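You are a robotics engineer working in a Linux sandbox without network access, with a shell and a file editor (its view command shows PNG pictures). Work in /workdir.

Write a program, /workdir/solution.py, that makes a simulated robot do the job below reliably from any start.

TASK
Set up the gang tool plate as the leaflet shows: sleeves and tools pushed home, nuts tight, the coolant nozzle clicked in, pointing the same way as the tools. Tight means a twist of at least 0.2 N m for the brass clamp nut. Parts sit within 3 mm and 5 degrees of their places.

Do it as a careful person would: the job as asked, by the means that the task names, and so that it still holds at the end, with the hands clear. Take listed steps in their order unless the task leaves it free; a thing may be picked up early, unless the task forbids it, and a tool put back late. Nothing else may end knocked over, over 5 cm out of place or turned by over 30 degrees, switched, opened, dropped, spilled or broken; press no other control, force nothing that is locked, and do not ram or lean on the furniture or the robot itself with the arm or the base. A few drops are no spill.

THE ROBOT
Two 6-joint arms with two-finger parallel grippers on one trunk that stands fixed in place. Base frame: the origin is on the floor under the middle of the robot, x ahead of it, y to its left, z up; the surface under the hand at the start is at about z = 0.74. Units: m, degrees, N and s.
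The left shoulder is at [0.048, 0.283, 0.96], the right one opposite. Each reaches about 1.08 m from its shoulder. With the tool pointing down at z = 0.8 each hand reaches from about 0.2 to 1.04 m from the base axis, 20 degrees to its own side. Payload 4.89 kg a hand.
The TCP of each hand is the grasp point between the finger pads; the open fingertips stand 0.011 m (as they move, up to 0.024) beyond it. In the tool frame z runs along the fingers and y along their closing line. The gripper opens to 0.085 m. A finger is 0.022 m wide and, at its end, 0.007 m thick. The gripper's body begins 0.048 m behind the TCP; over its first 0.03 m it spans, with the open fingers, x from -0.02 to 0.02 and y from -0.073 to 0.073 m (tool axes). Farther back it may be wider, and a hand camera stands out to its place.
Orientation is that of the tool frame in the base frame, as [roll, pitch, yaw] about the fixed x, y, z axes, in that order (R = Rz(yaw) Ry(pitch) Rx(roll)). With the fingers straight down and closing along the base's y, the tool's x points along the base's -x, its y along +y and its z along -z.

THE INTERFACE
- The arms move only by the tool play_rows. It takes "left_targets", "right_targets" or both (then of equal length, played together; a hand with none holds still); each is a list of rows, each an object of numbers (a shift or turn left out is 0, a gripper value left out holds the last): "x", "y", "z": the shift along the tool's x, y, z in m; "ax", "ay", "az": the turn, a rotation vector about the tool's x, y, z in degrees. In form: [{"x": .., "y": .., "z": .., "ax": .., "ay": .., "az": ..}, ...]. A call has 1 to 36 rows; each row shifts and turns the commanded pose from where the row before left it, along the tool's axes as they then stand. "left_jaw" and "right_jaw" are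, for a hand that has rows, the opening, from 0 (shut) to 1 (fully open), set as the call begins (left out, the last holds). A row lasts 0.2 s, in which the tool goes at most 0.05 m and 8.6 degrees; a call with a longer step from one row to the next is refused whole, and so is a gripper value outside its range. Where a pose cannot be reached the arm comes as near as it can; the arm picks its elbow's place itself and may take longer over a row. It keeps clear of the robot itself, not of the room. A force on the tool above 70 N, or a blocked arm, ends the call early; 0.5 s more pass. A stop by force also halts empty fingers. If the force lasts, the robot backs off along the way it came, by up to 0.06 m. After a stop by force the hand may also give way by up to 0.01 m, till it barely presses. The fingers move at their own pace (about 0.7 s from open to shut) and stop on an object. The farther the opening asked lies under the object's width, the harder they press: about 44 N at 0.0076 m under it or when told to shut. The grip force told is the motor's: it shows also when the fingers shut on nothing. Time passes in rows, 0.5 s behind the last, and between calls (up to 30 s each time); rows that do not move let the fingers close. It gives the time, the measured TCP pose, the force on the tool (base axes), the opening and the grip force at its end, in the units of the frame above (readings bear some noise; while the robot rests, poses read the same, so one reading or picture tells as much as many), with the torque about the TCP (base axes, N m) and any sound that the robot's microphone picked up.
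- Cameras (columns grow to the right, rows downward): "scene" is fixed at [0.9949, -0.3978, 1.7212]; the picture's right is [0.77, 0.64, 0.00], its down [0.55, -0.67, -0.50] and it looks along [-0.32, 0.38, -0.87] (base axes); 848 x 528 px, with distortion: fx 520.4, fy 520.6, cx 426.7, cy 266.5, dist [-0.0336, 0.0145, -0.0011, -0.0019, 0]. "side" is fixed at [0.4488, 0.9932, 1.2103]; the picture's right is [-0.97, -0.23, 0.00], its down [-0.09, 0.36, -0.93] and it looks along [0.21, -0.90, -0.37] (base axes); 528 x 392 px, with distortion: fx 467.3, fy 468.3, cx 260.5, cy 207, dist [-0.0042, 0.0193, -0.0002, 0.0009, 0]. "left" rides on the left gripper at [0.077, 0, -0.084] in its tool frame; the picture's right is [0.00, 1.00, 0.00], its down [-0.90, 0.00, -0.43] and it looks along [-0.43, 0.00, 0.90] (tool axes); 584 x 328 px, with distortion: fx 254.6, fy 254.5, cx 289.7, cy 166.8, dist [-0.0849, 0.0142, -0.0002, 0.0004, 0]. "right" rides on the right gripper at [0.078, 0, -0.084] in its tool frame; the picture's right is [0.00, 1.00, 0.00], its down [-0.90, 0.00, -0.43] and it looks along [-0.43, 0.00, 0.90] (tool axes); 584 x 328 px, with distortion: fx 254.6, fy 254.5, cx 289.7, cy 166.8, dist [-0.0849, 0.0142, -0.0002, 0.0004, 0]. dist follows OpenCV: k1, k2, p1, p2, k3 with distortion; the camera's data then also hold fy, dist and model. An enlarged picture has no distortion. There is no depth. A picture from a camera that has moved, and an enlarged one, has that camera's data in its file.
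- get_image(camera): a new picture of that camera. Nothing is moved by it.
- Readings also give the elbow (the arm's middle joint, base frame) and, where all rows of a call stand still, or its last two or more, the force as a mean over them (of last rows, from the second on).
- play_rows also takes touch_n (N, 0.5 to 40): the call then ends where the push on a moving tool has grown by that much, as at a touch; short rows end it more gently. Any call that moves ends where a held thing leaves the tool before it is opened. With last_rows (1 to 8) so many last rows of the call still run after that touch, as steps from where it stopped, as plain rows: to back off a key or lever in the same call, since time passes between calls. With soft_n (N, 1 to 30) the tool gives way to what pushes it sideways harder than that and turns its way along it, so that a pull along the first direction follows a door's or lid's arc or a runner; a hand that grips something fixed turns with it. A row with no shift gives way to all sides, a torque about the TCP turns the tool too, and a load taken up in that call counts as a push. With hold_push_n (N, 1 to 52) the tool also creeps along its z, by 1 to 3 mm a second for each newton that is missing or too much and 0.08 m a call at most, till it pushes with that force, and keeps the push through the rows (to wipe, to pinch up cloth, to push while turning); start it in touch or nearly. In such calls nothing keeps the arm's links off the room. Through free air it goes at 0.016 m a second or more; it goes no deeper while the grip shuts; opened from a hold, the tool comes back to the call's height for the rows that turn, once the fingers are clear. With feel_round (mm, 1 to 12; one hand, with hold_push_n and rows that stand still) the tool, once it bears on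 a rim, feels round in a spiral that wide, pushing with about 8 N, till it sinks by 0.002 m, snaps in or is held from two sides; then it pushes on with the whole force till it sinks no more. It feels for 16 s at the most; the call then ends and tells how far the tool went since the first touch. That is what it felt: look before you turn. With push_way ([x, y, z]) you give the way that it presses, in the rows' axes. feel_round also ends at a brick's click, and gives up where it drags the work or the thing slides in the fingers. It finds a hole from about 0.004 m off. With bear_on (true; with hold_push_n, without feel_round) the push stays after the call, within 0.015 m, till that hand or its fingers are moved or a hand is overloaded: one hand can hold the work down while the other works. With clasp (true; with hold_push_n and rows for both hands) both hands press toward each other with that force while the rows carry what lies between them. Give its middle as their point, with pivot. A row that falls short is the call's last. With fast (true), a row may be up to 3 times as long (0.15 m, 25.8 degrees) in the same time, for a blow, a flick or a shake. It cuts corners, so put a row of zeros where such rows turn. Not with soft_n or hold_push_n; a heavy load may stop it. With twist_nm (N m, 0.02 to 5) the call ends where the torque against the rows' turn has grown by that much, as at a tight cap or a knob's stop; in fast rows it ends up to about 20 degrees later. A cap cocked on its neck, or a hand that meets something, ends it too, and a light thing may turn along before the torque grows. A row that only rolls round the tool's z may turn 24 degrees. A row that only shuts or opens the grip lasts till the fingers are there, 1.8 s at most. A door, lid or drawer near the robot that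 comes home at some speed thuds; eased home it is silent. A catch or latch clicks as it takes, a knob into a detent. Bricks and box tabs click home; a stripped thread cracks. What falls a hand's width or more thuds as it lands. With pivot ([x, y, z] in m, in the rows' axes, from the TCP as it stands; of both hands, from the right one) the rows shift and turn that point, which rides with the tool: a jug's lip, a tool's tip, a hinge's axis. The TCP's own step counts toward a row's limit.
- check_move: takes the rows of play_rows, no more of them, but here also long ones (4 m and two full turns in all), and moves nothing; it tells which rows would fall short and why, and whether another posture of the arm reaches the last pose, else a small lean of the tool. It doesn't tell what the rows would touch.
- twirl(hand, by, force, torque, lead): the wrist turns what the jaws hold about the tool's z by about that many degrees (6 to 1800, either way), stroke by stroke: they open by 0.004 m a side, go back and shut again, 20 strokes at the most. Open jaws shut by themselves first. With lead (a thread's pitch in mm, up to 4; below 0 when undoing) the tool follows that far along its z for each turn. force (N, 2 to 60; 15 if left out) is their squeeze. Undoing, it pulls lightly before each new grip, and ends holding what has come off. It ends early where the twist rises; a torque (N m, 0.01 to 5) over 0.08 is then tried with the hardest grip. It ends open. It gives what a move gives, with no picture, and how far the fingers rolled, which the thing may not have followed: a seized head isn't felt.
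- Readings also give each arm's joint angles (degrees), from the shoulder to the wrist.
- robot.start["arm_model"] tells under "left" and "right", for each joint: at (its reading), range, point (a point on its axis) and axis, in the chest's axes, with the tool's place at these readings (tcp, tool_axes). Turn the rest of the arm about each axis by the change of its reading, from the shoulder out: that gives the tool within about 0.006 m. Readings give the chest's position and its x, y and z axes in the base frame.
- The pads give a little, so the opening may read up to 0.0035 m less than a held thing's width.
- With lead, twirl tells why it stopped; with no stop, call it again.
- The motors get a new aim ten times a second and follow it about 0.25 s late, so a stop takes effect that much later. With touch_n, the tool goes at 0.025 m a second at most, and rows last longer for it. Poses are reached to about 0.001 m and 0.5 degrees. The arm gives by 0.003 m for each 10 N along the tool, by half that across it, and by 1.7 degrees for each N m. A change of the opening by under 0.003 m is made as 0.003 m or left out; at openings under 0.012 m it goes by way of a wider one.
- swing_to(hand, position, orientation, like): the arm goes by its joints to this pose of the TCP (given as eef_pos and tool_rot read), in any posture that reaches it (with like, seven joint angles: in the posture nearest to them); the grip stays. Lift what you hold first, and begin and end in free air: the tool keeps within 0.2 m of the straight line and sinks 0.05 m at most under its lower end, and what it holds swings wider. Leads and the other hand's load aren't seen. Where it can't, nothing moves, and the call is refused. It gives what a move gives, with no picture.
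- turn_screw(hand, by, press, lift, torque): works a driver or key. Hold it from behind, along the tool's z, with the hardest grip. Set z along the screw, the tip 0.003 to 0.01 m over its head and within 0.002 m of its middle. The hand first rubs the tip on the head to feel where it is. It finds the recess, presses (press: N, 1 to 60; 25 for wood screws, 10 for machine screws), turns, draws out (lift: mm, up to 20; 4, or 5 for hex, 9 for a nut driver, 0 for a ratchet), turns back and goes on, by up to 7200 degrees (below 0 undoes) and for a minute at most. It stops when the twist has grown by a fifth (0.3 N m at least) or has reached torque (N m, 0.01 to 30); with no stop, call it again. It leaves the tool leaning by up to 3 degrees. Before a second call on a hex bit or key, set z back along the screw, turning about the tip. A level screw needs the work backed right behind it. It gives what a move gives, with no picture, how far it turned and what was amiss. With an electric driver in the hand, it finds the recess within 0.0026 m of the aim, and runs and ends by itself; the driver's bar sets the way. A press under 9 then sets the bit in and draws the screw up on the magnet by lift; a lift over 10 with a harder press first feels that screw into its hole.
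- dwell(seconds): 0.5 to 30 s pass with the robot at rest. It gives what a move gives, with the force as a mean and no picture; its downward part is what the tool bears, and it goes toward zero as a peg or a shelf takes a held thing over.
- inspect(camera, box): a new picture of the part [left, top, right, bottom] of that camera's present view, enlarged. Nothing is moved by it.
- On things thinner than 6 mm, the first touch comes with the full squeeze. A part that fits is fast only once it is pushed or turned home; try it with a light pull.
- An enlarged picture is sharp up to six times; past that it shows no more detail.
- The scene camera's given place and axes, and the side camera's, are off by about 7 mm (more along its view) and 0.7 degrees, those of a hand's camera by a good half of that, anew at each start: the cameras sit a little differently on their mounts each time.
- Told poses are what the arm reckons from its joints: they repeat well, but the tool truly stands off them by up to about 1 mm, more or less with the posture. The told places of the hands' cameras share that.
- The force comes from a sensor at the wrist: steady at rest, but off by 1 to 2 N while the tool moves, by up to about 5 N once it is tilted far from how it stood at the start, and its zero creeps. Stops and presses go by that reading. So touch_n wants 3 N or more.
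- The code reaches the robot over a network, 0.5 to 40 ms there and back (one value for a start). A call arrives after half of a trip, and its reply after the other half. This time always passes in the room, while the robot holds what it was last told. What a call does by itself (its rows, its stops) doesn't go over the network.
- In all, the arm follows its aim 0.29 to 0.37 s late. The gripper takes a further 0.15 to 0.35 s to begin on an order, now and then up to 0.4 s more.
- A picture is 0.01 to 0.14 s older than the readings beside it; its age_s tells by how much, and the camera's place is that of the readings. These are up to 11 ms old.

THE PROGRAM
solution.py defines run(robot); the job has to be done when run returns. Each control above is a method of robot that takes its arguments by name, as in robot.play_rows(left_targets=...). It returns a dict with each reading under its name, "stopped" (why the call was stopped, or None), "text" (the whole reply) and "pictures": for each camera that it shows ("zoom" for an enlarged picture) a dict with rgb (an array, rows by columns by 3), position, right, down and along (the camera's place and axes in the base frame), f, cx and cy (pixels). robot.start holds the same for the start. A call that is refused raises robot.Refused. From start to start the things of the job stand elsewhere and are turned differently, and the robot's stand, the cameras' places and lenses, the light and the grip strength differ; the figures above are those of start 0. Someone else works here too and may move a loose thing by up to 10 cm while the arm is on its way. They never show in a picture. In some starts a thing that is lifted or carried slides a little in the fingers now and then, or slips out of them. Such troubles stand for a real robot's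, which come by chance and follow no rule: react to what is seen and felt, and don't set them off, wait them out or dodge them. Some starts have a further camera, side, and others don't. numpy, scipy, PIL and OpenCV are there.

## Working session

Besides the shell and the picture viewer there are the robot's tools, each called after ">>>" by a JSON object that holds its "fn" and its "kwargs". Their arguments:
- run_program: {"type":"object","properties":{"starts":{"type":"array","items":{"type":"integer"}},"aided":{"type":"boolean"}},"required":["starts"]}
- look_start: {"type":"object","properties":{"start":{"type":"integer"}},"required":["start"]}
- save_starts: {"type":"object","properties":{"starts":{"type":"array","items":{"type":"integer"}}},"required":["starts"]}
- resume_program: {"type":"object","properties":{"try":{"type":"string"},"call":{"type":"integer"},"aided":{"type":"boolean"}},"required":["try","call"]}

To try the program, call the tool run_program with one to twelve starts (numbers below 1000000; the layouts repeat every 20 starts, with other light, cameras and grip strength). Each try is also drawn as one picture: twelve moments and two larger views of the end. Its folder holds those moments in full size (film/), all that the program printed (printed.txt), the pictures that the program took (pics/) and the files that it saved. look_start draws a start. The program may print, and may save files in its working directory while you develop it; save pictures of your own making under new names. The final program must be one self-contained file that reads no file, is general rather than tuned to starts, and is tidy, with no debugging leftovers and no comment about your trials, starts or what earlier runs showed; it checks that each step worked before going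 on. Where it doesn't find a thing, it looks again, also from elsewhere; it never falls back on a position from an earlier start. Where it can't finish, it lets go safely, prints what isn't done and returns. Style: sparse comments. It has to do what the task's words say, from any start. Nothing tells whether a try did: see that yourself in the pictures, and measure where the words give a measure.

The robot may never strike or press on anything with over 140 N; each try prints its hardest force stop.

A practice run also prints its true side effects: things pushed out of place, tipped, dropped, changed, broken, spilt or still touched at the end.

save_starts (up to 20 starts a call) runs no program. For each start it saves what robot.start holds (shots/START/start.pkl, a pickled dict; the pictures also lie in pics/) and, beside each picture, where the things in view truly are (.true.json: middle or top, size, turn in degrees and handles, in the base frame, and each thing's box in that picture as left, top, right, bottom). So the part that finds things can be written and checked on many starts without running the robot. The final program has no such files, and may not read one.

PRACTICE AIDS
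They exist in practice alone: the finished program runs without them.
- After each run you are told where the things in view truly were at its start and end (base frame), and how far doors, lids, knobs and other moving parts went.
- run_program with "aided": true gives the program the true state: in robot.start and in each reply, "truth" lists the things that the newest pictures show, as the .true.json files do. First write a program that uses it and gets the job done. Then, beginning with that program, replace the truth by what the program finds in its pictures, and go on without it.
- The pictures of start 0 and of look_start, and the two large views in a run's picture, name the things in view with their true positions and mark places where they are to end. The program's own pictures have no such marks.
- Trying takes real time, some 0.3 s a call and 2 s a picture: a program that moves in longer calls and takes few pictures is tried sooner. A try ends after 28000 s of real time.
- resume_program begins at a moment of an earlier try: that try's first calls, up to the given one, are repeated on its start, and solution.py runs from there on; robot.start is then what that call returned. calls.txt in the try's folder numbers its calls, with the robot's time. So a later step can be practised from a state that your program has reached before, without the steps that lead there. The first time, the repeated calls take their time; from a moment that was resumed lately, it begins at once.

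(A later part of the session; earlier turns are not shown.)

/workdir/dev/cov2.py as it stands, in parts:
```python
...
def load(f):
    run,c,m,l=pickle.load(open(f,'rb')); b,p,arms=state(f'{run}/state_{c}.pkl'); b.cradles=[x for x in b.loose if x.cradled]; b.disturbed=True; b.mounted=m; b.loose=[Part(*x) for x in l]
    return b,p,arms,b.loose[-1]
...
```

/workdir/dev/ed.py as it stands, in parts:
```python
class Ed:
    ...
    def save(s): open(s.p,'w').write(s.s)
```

View /workdir/v/a.png

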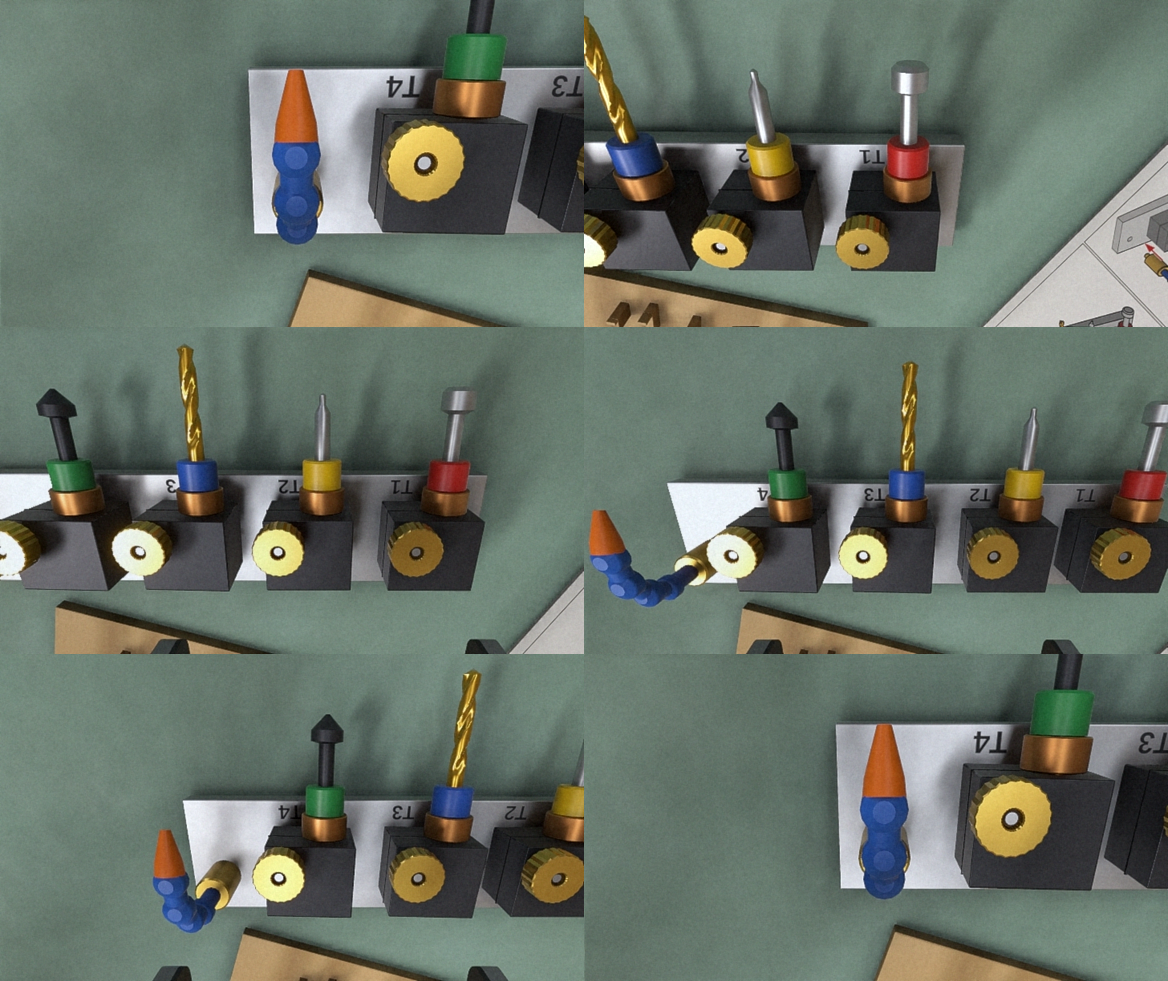

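```bash
cd /workdir && python - <<'EOF'
import glob,os
from PIL import Image,ImageDraw
S=[120,121,123,126,128,129,130,132,136,137,138,139]
for name,k in (('a',-1),('b',-3)):
    W=Image.new('RGB',(584*3,327*4))
    for i,s in enumerate(S):
        f=sorted(glob.glob(f'/workdir/runs/031_start{s}/pics/*.png'),key=lambda p:int(os.path.basename(p).split('_')[0]))[k]
        im=Image.open(f).convert('RGB'); ImageDraw.Draw(im).text((5,5),str(s),fill=(255,255,0))
        W.paste(im,(584*(i%3),327*(i//3)))
    W.save(f'v/{name}.png')
EOF
sed -n 455,620p src/h_job.py; cat runs/031_start120/pics/880_zoom.json; cat dev/base.py
```

```text
            goal = bench.seat(*step)
            arm.move(pose(arm.held[:3, 3], goal[:3, :3]) @ inv(arm.hold.G), speed=0.002, spin=2)
            for force in range(10, 41, 10):
                self.bear_down(arm, force)
        return arm

    def note(self, step, T):
        """Enters where a part has been seen on the plate, if at all; tells whether that is home."""
        kind, mounted = step[0], self.bench.mounted
        if T is None:
            mounted.pop(step, None)
            return False
        goal = seat(*step, None if kind == "holder" else mounted.get(("holder", step[1])))
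        error = inv(goal) @ T
        proud = -ENTRIES[kind][0] * error[2, 3]
        straight = kind not in ("holder", "nozzle") or np.linalg.norm(rotvec(error[:3, :3])) < 3.8
        home = straight and proud < (0.0018 if kind in BORED else 0.0028)
        mounted[step] = T if not home else flat(*T[:2, 3], heading(T[:3, 0]), goal[2, 3]) if kind == "holder" else goal
        return home

    def check(self, arm, steps):
        """Measures parts on the plate from where the hand is; tells whether they are all home."""
        bench = self.bench
        view = arm.view(np.vstack([ring(bench.seat(*step)[:3, 3], 0.06) for step in steps]
                                  + [apply(bench.seat(*step), SHAPES[step[0]].hull()) for step in steps]))
        if not self.watch_plate(view, 0.008, 2):
            self.seek_plate(arm)
            raise Moved("the plate has moved")
        amiss = []
        for step in steps:
            held_up = step[0] in ("holder", "nozzle") or ("holder", step[1]) in bench.mounted
            if held_up and step[0] in BORED:
                bench.fit_holder(view, step[1], step)
            if not self.note(step, self.measure(view, step) if held_up else None):
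                amiss.append(step)
        self.done -= set(amiss)
        return not amiss

    def review(self, steps):
        """Looks over these parts' places on the plate from above; tells whether they are all home."""
        steps, home = [step for step in steps if step[0] != "holder" or step not in self.done], True
        for station in range(4):
            for here in ([step for step in steps if step[1] == station and step[0] != "nozzle"],
                         [step for step in steps if step[0] == "nozzle" and station == 3]):
                if here:
                    arm, T = self.planner.viewpoint(here[0])
                    self.travel(arm, T, OPEN)
                    home &= self.check(arm, here)
        return home

    def remaining(self):
        return [step for step in STEPS if step not in self.done]

    def located(self, step):
        return step in self.bench.mounted or any(part.kind == step[0] for part in self.bench.loose)

    def work(self, step):
        bench = self.bench
        if bench.plate is not None and (self.failures[step] >= 1 or not self.located(step)):
            by_sight = {"holder": True, "nut": False, "nozzle": self.rig.clicked}.get(step[0], self.failures[step] >= 3)
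            if self.review([step]) and by_sight:
                return self.done.add(step)
        if bench.plate is None or not self.located(step):
            self.survey()
            if bench.plate is None or not self.located(step):
                raise Trouble(f"the {step[0]} or the plate is not to be seen")
        limit, care = 1.6 + 0.4 * len(bench.mounted), 1 if bench.mounted else 2
        if not self.planner.workable(bench.plate, self.remaining(), limit, care, self.rig.arms):
            self.move_plate()
            raise Moved("the plate has been moved to where there is room")
        if step[0] in BORED and ("nut", step[1]) in self.done:
            self.loosen(("nut", step[1]))
        covered, tool = [step], (LEAFLET_ORDER[step[1]], step[1])
        if step[0] == "sleeve" and step in bench.mounted and tool in bench.mounted:
            covered, step = [step, tool], tool          # the tool's collar pushes the sleeve
        if step in bench.mounted:
            arm = self.regrip(step)
        else:
            arm = self.bring(step)
            if arm is None:
                raise Moved("something has been laid somewhere else")
            self.rig.clicked = False
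            self.enter(arm, step)
        if step[0] == "nut":
            arm.shift(-(self.to_go(arm, step)[1] + 0.001) * Z, speed=0.001, touch_n=4)
            self.tighten(arm, step)
        else:
            if step[0] == "nozzle":
                self.click_in(arm)
            else:
                self.push_home(arm, step)
            goal = bench.seat(*step)
            way, left = self.to_go(arm, step)
            if arm.holding:
                bench.mounted[step] = inv(bench.plate) @ shifted(goal, -max(left, 0) * way)
            self.let_go(arm)
        unheard = step[0] == "nozzle" and not self.rig.clicked and self.failures[step] < PATIENCE - 2
        if not (self.review(covered) if step[0] == "nozzle" else self.check(arm, covered)) or unheard:
            raise Trouble(f"the {step[0]} isn't home")
        self.done.update(covered)

    def recover(self):
        """Frees the hands and looks at the place where things went wrong."""
        for arm in self.rig.arms:
            if arm.holding:
                self.put_away(arm)
            elif arm.aim[2, 3] < 1.03:
                if arm.hold is not None:
                    arm.grip(arm.hold.width + 0.008)
                arm.kind = arm.hold = None
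                if apply(arm.pose, self.hand(arm).ends)[:, 2].min() < TABLE + CLEAR - 0.01:
                    self.back_off(arm)
                x, y, _ = arm.aim[:3, 3]
                T = pose((np.clip(x - 0.06, 0.45, 0.74), y, 1.04), down(180))
                if arm.reaches(T):
                    self.travel(arm, T, OPEN)
                    self.scan(arm)

    def attempt(self, step, action):
        try:
            action(step)
            return True
        except Moved:
            LOG("moved", step, sys.exc_info()[1])
            self.failures[step] += 0.3
            self.bench.disturbed |= self.failures[step] > 1
        except SETBACKS:
            LOG("trouble", step, sys.exc_info()[1])
            self.failures[step] += 1
            self.bench.disturbed = True
            for _ in range(3):
                with contextlib.suppress(*SETBACKS):
                    LOG("recovery")
                    self.recover()
                    if self.failures[step] % 3 >= 2 or self.missing() and self.failures[step] < 2:
                        self.survey()
                    break
        return False

    def run(self):
        for arm in self.rig.arms:
            self.attempt(arm, self.calibrate)
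        for stage in (tuple(STEPS[:12]), tuple(STEPS[:16]), tuple(STEPS)):
            reviewed = False
            while self.failures[stage] < 3 and not (reviewed and self.done.issuperset(stage)):
                step = next((step for step in stage if step not in self.done), None)
                if step is None:
                    reviewed = self.attempt(stage, self.review)
                    self.failures[stage] += 0.5
                elif self.failures[step] < PATIENCE and self.rig.last["t"] < TIME_LIMIT:
                    self.attempt(step, self.work)
                    reviewed = False
                else:
                    break
        for arm in self.rig.arms:
            self.attempt(arm, self.park)
        undone = [f"{kind} {station + 1}" for kind, station in self.remaining()]
        print("Not done: " + ", ".join(undone) if undone else "The gang tool plate is set up.")


def run(robot):
    Job(robot).run()
{"position": [0.7952, 0.1434, 0.9786], "right": [-0.3425, -0.9395, 0.0015], "down": [-0.9226, 0.3367, 0.1883], "along": [-0.1774, 0.0631, -0.9821], "f": 425.9, "cx": 296.4, "cy": 272.2, "age_s": 0.037}import glob, pickle, os, sys
for _f in sorted(glob.glob('/workdir/src/[a-y]_*.py')): exec(compile(open(_f).read(),_f,'exec'))
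sys.path.insert(0,'/workdir')
from mont import mont
def load_view(name):
    v=View.__new__(View); v.__dict__.update(pickle.load(open(name,'rb')))
    if v.rgb.ndim<3: v.rgb=cv2.imdecode(v.rgb,1)
    v.smooth=smoothed(v.rgb)
    v.blurs={}; v.screen=Shape() if v.tool is None else Shape().add(finger_shape(v.width),v.tool)
    return v
def overlay(view,items,name=None,k=1,screen=None,own_hand=True):
    im=cv2.resize(view.rgb[...,::-1],None,fx=k,fy=k,interpolation=cv2.INTER_CUBIC).copy()
    for shape,T in items:
        for u,v in view.outline(shape,T,screen,own_hand)[1]:
            cv2.circle(im,(int(((u+.5)*k-.5)*16),int(((v+.5)*k-.5)*16)),10,(255,0,255),-1,cv2.LINE_AA,4)
    if name: cv2.imwrite(name,im)
    return im
def fmt(T): return str(np.round(T[:3,3]*1e3,1))+str(np.round(Rotation.from_matrix(T[:3,:3]).as_euler('xyz',degrees=True),1))
np.set_printoptions(suppress=True,linewidth=200)
LOG=lambda *a,**k:None
```

View /workdir/v/a.png

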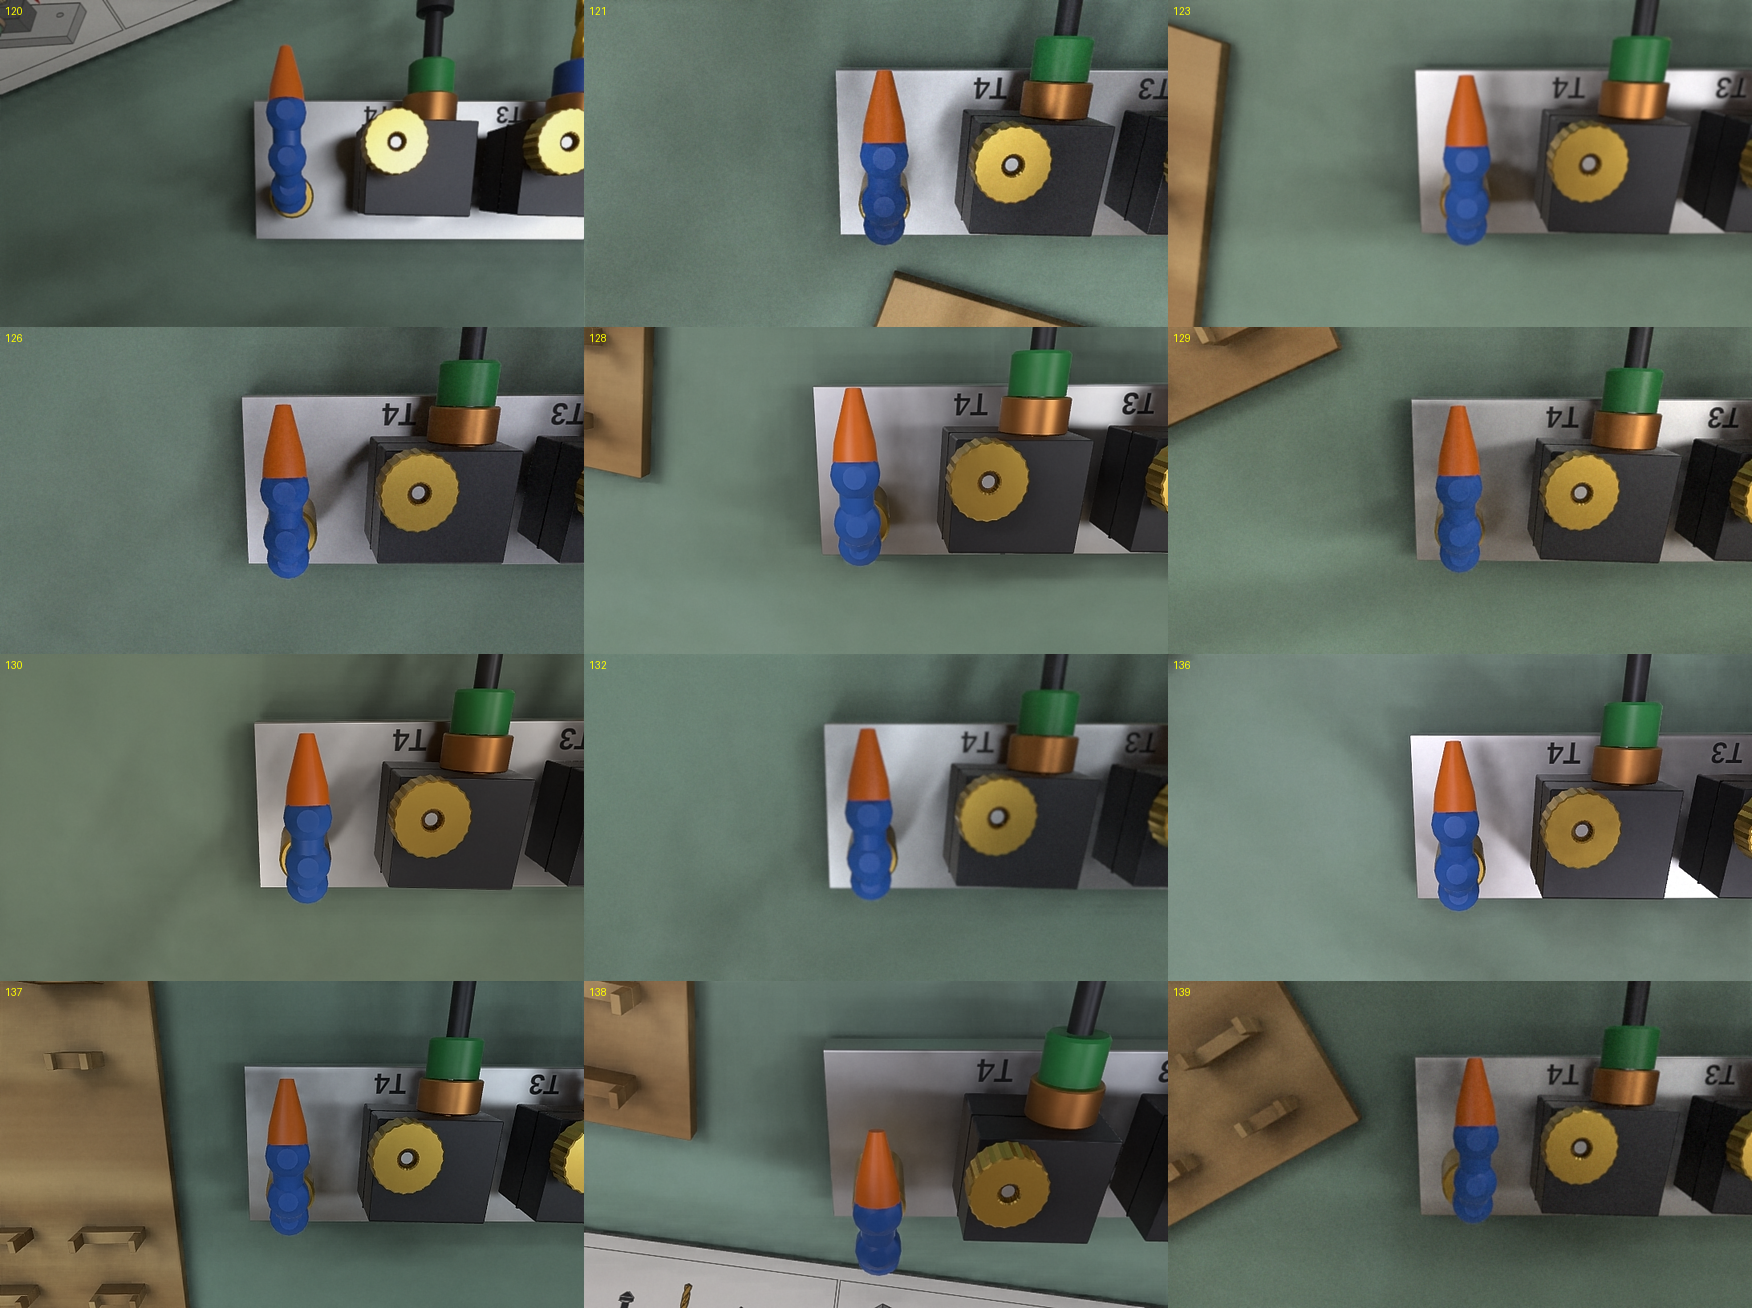

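View /workdir/v/b.png

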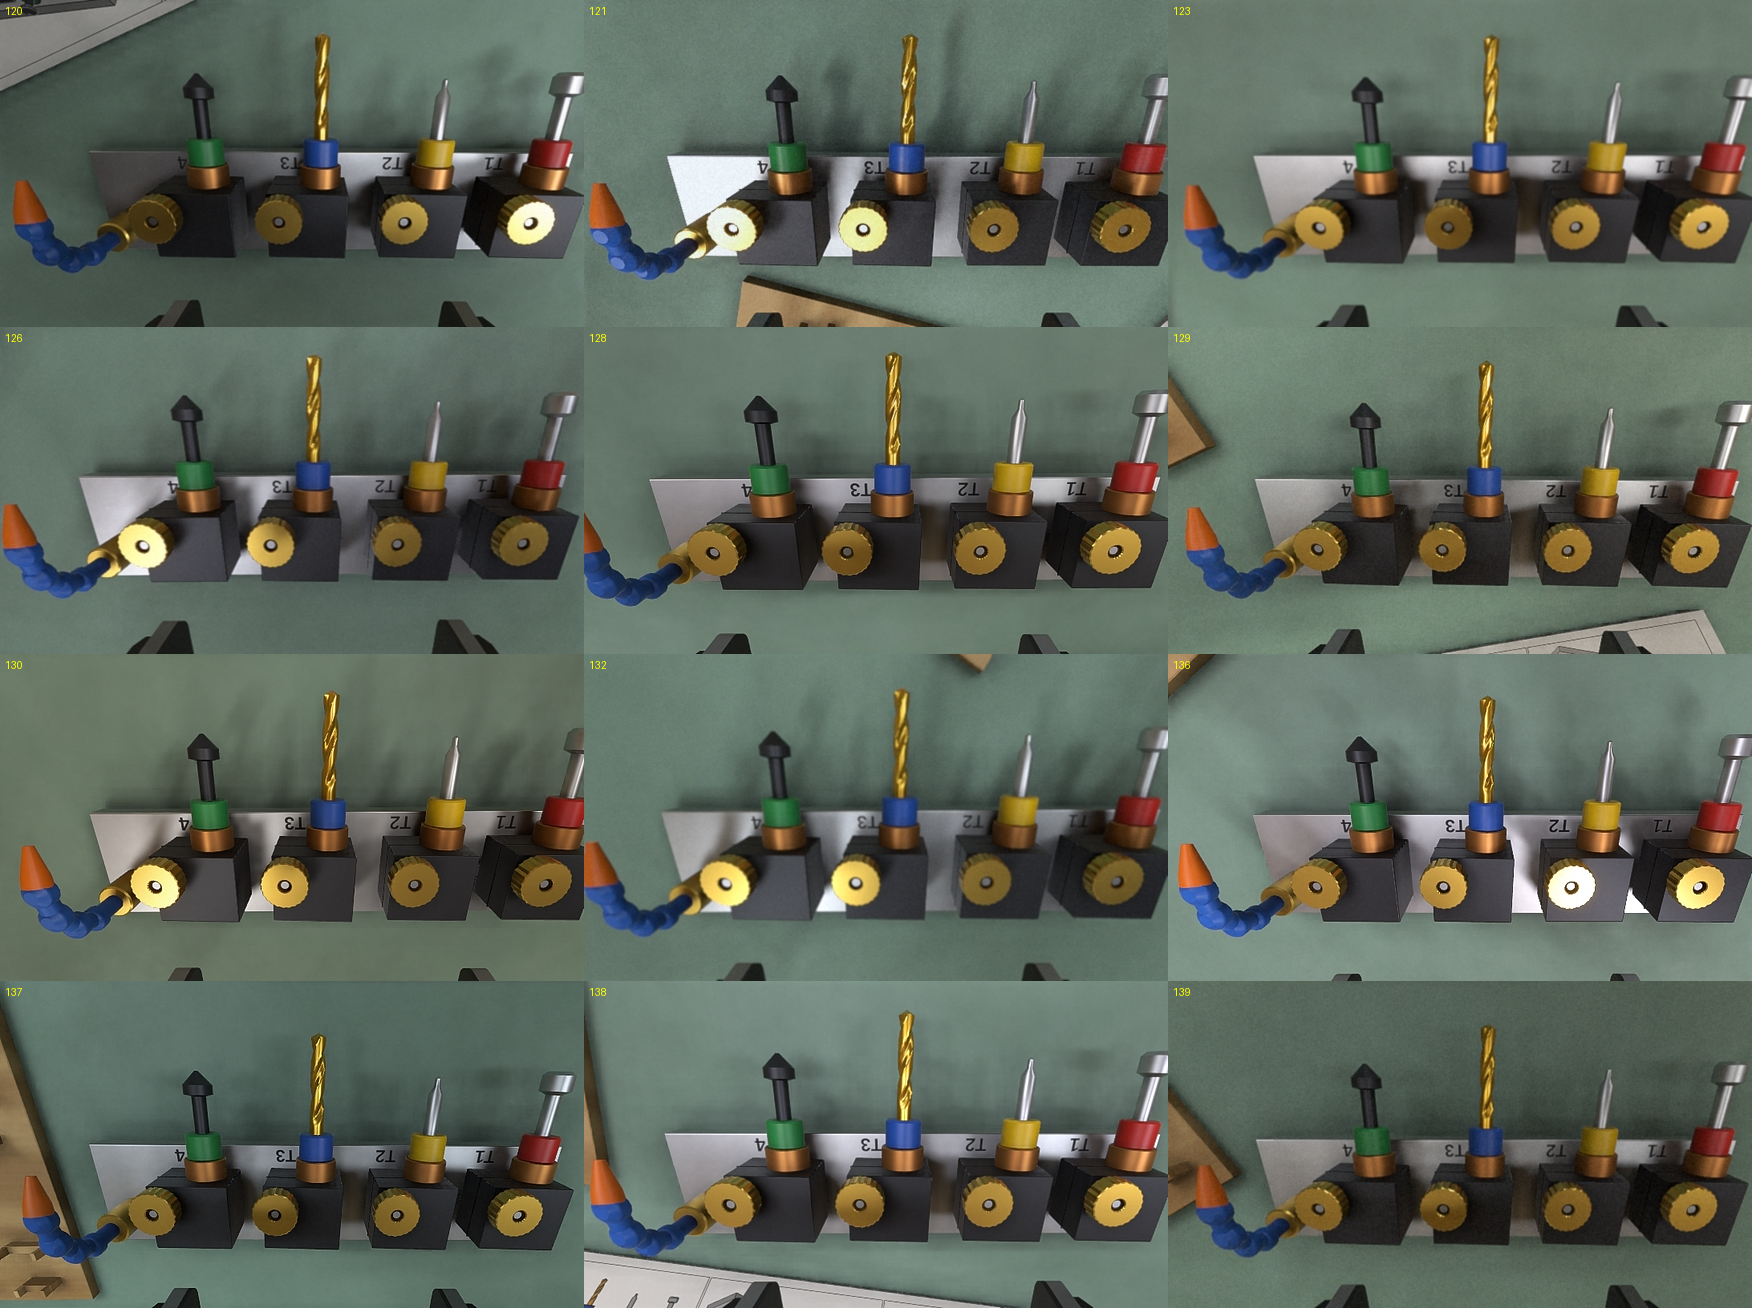

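```bash
cd /workdir && python - <<'EOF'
import glob,os,json,cv2,numpy as np
S={120:70,121:-148,123:-96,126:46,128:-87,129:-100,130:37,132:34,136:-48,137:-91,138:-88,139:-93}
for s,yaw in S.items():
    f=sorted(glob.glob(f'/workdir/runs/031_start{s}/pics/*.png'),key=lambda p:int(os.path.basename(p).split('_')[0]))[-1]
    c=json.load(open(f[:-3]+'json')); im=cv2.GaussianBlur(cv2.imread(f),(0,0),1); h=cv2.cvtColor(im,cv2.COLOR_BGR2HSV)
    def blob(m):
        m=m.astype(np.uint8); m[:,345:]=0; m[:,:225]=0
        n,l,st,ce=cv2.connectedComponentsWithStats(m); return ce[1+np.argmax(st[1:,4])]
    o=blob((h[...,0]<16)&(h[...,1]>140)); b=blob((h[...,0]>100)&(h[...,0]<125)&(h[...,1]>110))
    def on(uv,z):
        d=np.array(c['along'])+np.array(c['right'])*(uv[0]-c['cx'])/c['f']+np.array(c['down'])*(uv[1]-c['cy'])/c['f']
        p=np.array(c['position']); return p+d*(z-p[2])/d[2]
    d=on(o,0.83)-on(b,0.83)
    print(s,'nozzle swivel %.1f deg'%((np.degrees(np.arctan2(d[1],d[0]))-(yaw-90)+180)%360-180))
EOF
cat runs/031_start*/calls.txt | awk '{$1="";$2="";print}' | sort | uniq -c
for d in runs/031_start*; do echo $d scene-pics: $(ls $d/pics | grep -v zoom | grep png | sed 's/.png//' | tr '\n' ' ' | cut -c1-300); done; grep -n "def survey" -A32 src/g_eyes.py; grep -n "def scan" -A22 src/g_eyes.py
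```

```text
120 nozzle swivel 0.7 deg
121 nozzle swivel 0.2 deg
123 nozzle swivel 0.8 deg
126 nozzle swivel 1.2 deg
128 nozzle swivel 0.8 deg
129 nozzle swivel 0.4 deg
130 nozzle swivel 0.6 deg
132 nozzle swivel 1.0 deg
136 nozzle swivel 1.5 deg
137 nozzle swivel 0.5 deg
138 nozzle swivel 0.5 deg
139 nozzle swivel 0.4 deg
    470   s get_image
   1703   s inspect
   7706   s play_rows
    192   s twirl
runs/031_start120 scene-pics: 000_left 000_right 000_scene 000_side 023_left 028_left 035_left 038_left 041_left 051_left 055_right 058_right 062_right 064_right 066_right 069_right 074_left 111_left 144_left 171_left 204_right 244_right 283_right 323_right 403_right 441_right 480_right 517_right 565_left 615_right 666_left 710_
runs/031_start121 scene-pics: 000_left 000_right 000_scene 000_side 023_left 027_left 036_left 039_left 047_left 052_left 055_right 058_right 061_right 063_right 066_right 068_right 071_right 088_right 093_left 127_left 161_left 191_left 220_right 284_right 302_right 312_right 360_right 412_right 435_right 501_right 503_right 50
runs/031_start123 scene-pics: 000_left 000_right 000_scene 000_side 023_left 028_left 034_left 039_left 044_left 051_left 056_right 058_right 062_right 064_right 066_right 069_right 073_right 097_left 114_left 118_left 151_left 174_left 182_right 199_right 205_right 222_right 226_left 228_left 230_left 232_left 234_left 236_left
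runs/031_start126 scene-pics: 000_left 000_right 000_scene 000_side 023_left 029_left 035_left 039_left 045_left 053_left 057_right 059_right 061_right 064_right 066_right 068_right 073_left 100_left 116_left 121_right 157_left 190_left 198_left 202_left 233_left 267_right 319_right 370_right 408_right 452_right 490_right 528_ri
runs/031_start128 scene-pics: 000_left 000_right 000_scene 000_side 023_left 030_left 035_left 039_left 041_left 053_left 057_right 059_right 062_right 064_right 066_right 069_right 074_left 107_left 139_left 166_left 194_left 236_left 287_right 311_right 320_right 360_right 391_left 427_left 465_right 503_right 553_left 603_lef
runs/031_start129 scene-pics: 000_left 000_right 000_scene 000_side 023_left 030_left 035_left 038_left 040_left 047_left 053_right 060_right 062_right 064_right 067_right 069_right 073_right 107_right 148_left 196_right 227_right 230_right 270_right 310_right 347_right 350_right 401_right 409_right 448_right 487_right 522_right
runs/031_start130 scene-pics: 000_left 000_right 000_scene 000_side 023_left 029_left 034_left 038_left 046_left 053_left 056_right 059_right 061_right 064_right 066_right 068_right 073_left 102_right 129_left 156_right 182_left 197_left 202_right 231_left 262_left 302_left 332_right 369_right 406_right 448_right 488_right 525_r
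runs/031_start132 scene-pics: 000_left 000_right 000_scene 000_side 023_left 027_left 037_left 040_left 049_left 054_left 057_right 060_right 062_right 064_right 067_right 069_right 072_right 089_right 093_right 126_left 156_left 191_left 227_right 276_right 322_right 360_right 400_right 436_right 453_right 466_right 508_right 5
runs/031_start136 scene-pics: 000_left 000_right 000_scene 000_side 023_left 030_left 037_left 040_left 042_left 054_left 058_right 060_right 062_right 065_right 067_right 069_right 073_left 088_left 094_right 126_left 152_left 185_left 220_right 256_right 296_right 333_right 374_right 411_right 447_right 485_right 529_left 576_
runs/031_start137 scene-pics: 000_left 000_right 000_scene 000_side 023_left 028_left 034_left 037_left 039_left 049_left 053_right 058_right 062_right 064_right 067_right 069_right 073_right 104_right 143_left 183_right 220_right 276_right 313_right 350_right 390_right 430_right 468_right 503_right 545_right 593_left 652_right
runs/031_start138 scene-pics: 000_left 000_right 000_scene 000_side 023_left 029_left 035_left 039_left 042_left 053_left 056_right 059_right 061_right 063_right 066_right 068_right 073_left 108_left 139_left 176_left 210_left 263_left 304_right 363_right 402_left 420_left 431_right 460_left 485_left 526_right 564_right 612_left
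runs/031_start139 scene-pics: 000_left 000_right 000_scene 000_side 023_left 027_left 033_left 036_left 040_left 047_left 051_right 057_right 061_right 064_right 066_right 068_right 074_left 111_left 147_right 165_right 172_right 207_left 238_right 277_right 316_right 354_right 392_right 430_right 467_right 503_right 552_left 60
74:    def survey(self):
75-        views, self.duds = [], []
76-        for lookouts in LOOKOUTS:
77-            for arm in self.rig.arms:
78-                for x, y, z, lean in lookouts:
79-                    self.travel(arm, pose((x, y * arm.side, z), down(180, lean)), OPEN)
80-                    views.append(self.scan(arm))
81-            self.bench.chart(views)
82-            LOG("survey", self, views)
83-            if self.bench.plate is not None and self.bench.easels and not self.missing():
84-                break
85-
86-    def scan(self, arm):
87-        """Brings the list of loose parts up to date from one wide view."""
88-        bench, view = self.bench, arm.view()
89-        for part in list(bench.loose):
90-            if gone(view, part, bench.screen(part.T[:3, 3], part)):
91-                LOG("gone", part.kind, part.T, view=view)
92-                bench.loose.remove(part)
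93-        blind = view.own_hand.copy()
94-        blind[:2], blind[-2:], blind[:, :2], blind[:, -2:] = True, True, True, True
95-        ground = (view.bare > 0) | (bench.plate is not None and view.covered(PLATE, bench.plate))
96-        for colour in ("blue", "red", "green", "bronze", "gold", "dark"):
97-            kinds = [kind for kind, patch in PATCHES.items() if patch[0] == colour]
98-            sizes = min(PATCHES[kind][2] for kind in kinds), max(PATCHES[kind][3] for kind in kinds)
99-            tried = []
100-            while len(tried) < 8 and any(self.missing()[kind] for kind in kinds):
101-                known = bench.known_pixels(view)
102-                taken = bench.known_pixels(view, holders=False) if bench.disturbed and colour != "dark" else known
103-                places = [at for at in blotches(view, view.masks[colour] & ~taken & ~view.own_hand, *sizes,
104-                                                ground | known, widened(blind, 2))
105-                          if all(np.linalg.norm(at - p) > 0.015 for p in tried)
106-                          and sum(np.linalg.norm(at - p) < 0.02 for p in self.duds) < 3]
86:    def scan(self, arm):
87-        """Brings the list of loose parts up to date from one wide view."""
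88-        bench, view = self.bench, arm.view()
89-        for part in list(bench.loose):
90-            if gone(view, part, bench.screen(part.T[:3, 3], part)):
91-                LOG("gone", part.kind, part.T, view=view)
92-                bench.loose.remove(part)
93-        blind = view.own_hand.copy()
94-        blind[:2], blind[-2:], blind[:, :2], blind[:, -2:] = True, True, True, True
95-        ground = (view.bare > 0) | (bench.plate is not None and view.covered(PLATE, bench.plate))
96-        for colour in ("blue", "red", "green", "bronze", "gold", "dark"):
97-            kinds = [kind for kind, patch in PATCHES.items() if patch[0] == colour]
98-            sizes = min(PATCHES[kind][2] for kind in kinds), max(PATCHES[kind][3] for kind in kinds)
99-            tried = []
100-            while len(tried) < 8 and any(self.missing()[kind] for kind in kinds):
101-                known = bench.known_pixels(view)
102-                taken = bench.known_pixels(view, holders=False) if bench.disturbed and colour != "dark" else known
103-                places = [at for at in blotches(view, view.masks[colour] & ~taken & ~view.own_hand, *sizes,
104-                                                ground | known, widened(blind, 2))
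105-                          if all(np.linalg.norm(at - p) > 0.015 for p in tried)
106-                          and sum(np.linalg.norm(at - p) < 0.02 for p in self.duds) < 3]
107-                if not places:
108-                    break
```

```bash
cd /workdir && cat > dev/sheet.py <<'EOF'
import glob,os,sys
from PIL import Image,ImageDraw
for s in sys.argv[1:]:
    f=sorted(glob.glob(f'/workdir/runs/031_start{s}/pics/*.png'),key=lambda p:int(os.path.basename(p).split('_')[0]))
    f=[x for x in f if int(os.path.basename(x).split('_')[0])>70 and 'zoom' not in x]
    w,h,c=292,164,6
    W=Image.new('RGB',(w*c,h*((len(f)+c-1)//c)))
    for i,x in enumerate(f):
        im=Image.open(x).convert('RGB').resize((w,h),Image.LANCZOS); ImageDraw.Draw(im).text((3,3),os.path.basename(x)[:5],fill=(255,255,0))
        W.paste(im,(w*(i%c),h*(i//c)))
    W.save(f'/workdir/v/s{s}.png'); print(s,len(f))
EOF
python dev/sheet.py 120 121 123 126 128 129 130 132 136 137 138 139
python - <<'EOF'
import glob,os,json,numpy as np
for s in [120,121,123,126,128,129,130,132,136,137,138,139]:
    f=sorted(glob.glob(f'/workdir/runs/031_start{s}/pics/*.json'),key=lambda p:int(os.path.basename(p).split('_')[0]))
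    out=[]
    for x in f:
        b=os.path.basename(x)
        if int(b.split('_')[0])>70 and 'zoom' not in b and 'true' not in b:
            c=json.load(open(x))
            if abs(c['position'][2]-1.124)<0.006 and abs(c['right'][1]+1)<0.01 and abs(c['along'][2]+0.9)<0.015: out.append(b[:5])
    print(s,'views from the recovery pose:',out)
EOF
grep -n "^LOOKOUTS" -A4 src/*.py
```

```text
120 21
121 26
123 53
126 22
128 34
129 21
130 24
132 28
136 20
137 18
138 38
139 21
120 views from the recovery pose: []
121 views from the recovery pose: []
123 views from the recovery pose: []
126 views from the recovery pose: []
128 views from the recovery pose: []
129 views from the recovery pose: []
130 views from the recovery pose: []
132 views from the recovery pose: []
136 views from the recovery pose: []
137 views from the recovery pose: []
138 views from the recovery pose: []
139 views from the recovery pose: []
src/g_eyes.py:9:LOOKOUTS = (
src/g_eyes.py-10-    ((0.5, 0.5, 1.1, 20), (0.7, 0.5, 1.1, 12), (0.82, 0.42, 1.08, -5), (0.8, 0.12, 1.08, -8),
src/g_eyes.py-11-     (0.68, 0.12, 1.1, 10), (0.5, 0.12, 1.1, 20)),
src/g_eyes.py-12-    ((0.45, 0.32, 1.06, 15), (0.6, 0.62, 1.06, 5), (0.8, 0.58, 1.06, 0), (0.76, 0.28, 1.06, -15),
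src/g_eyes.py-13-     (0.72, 0.0, 1.06, 0), (0.62, 0.3, 1.06, 15), (0.56, -0.02, 1.06, 10)),
```

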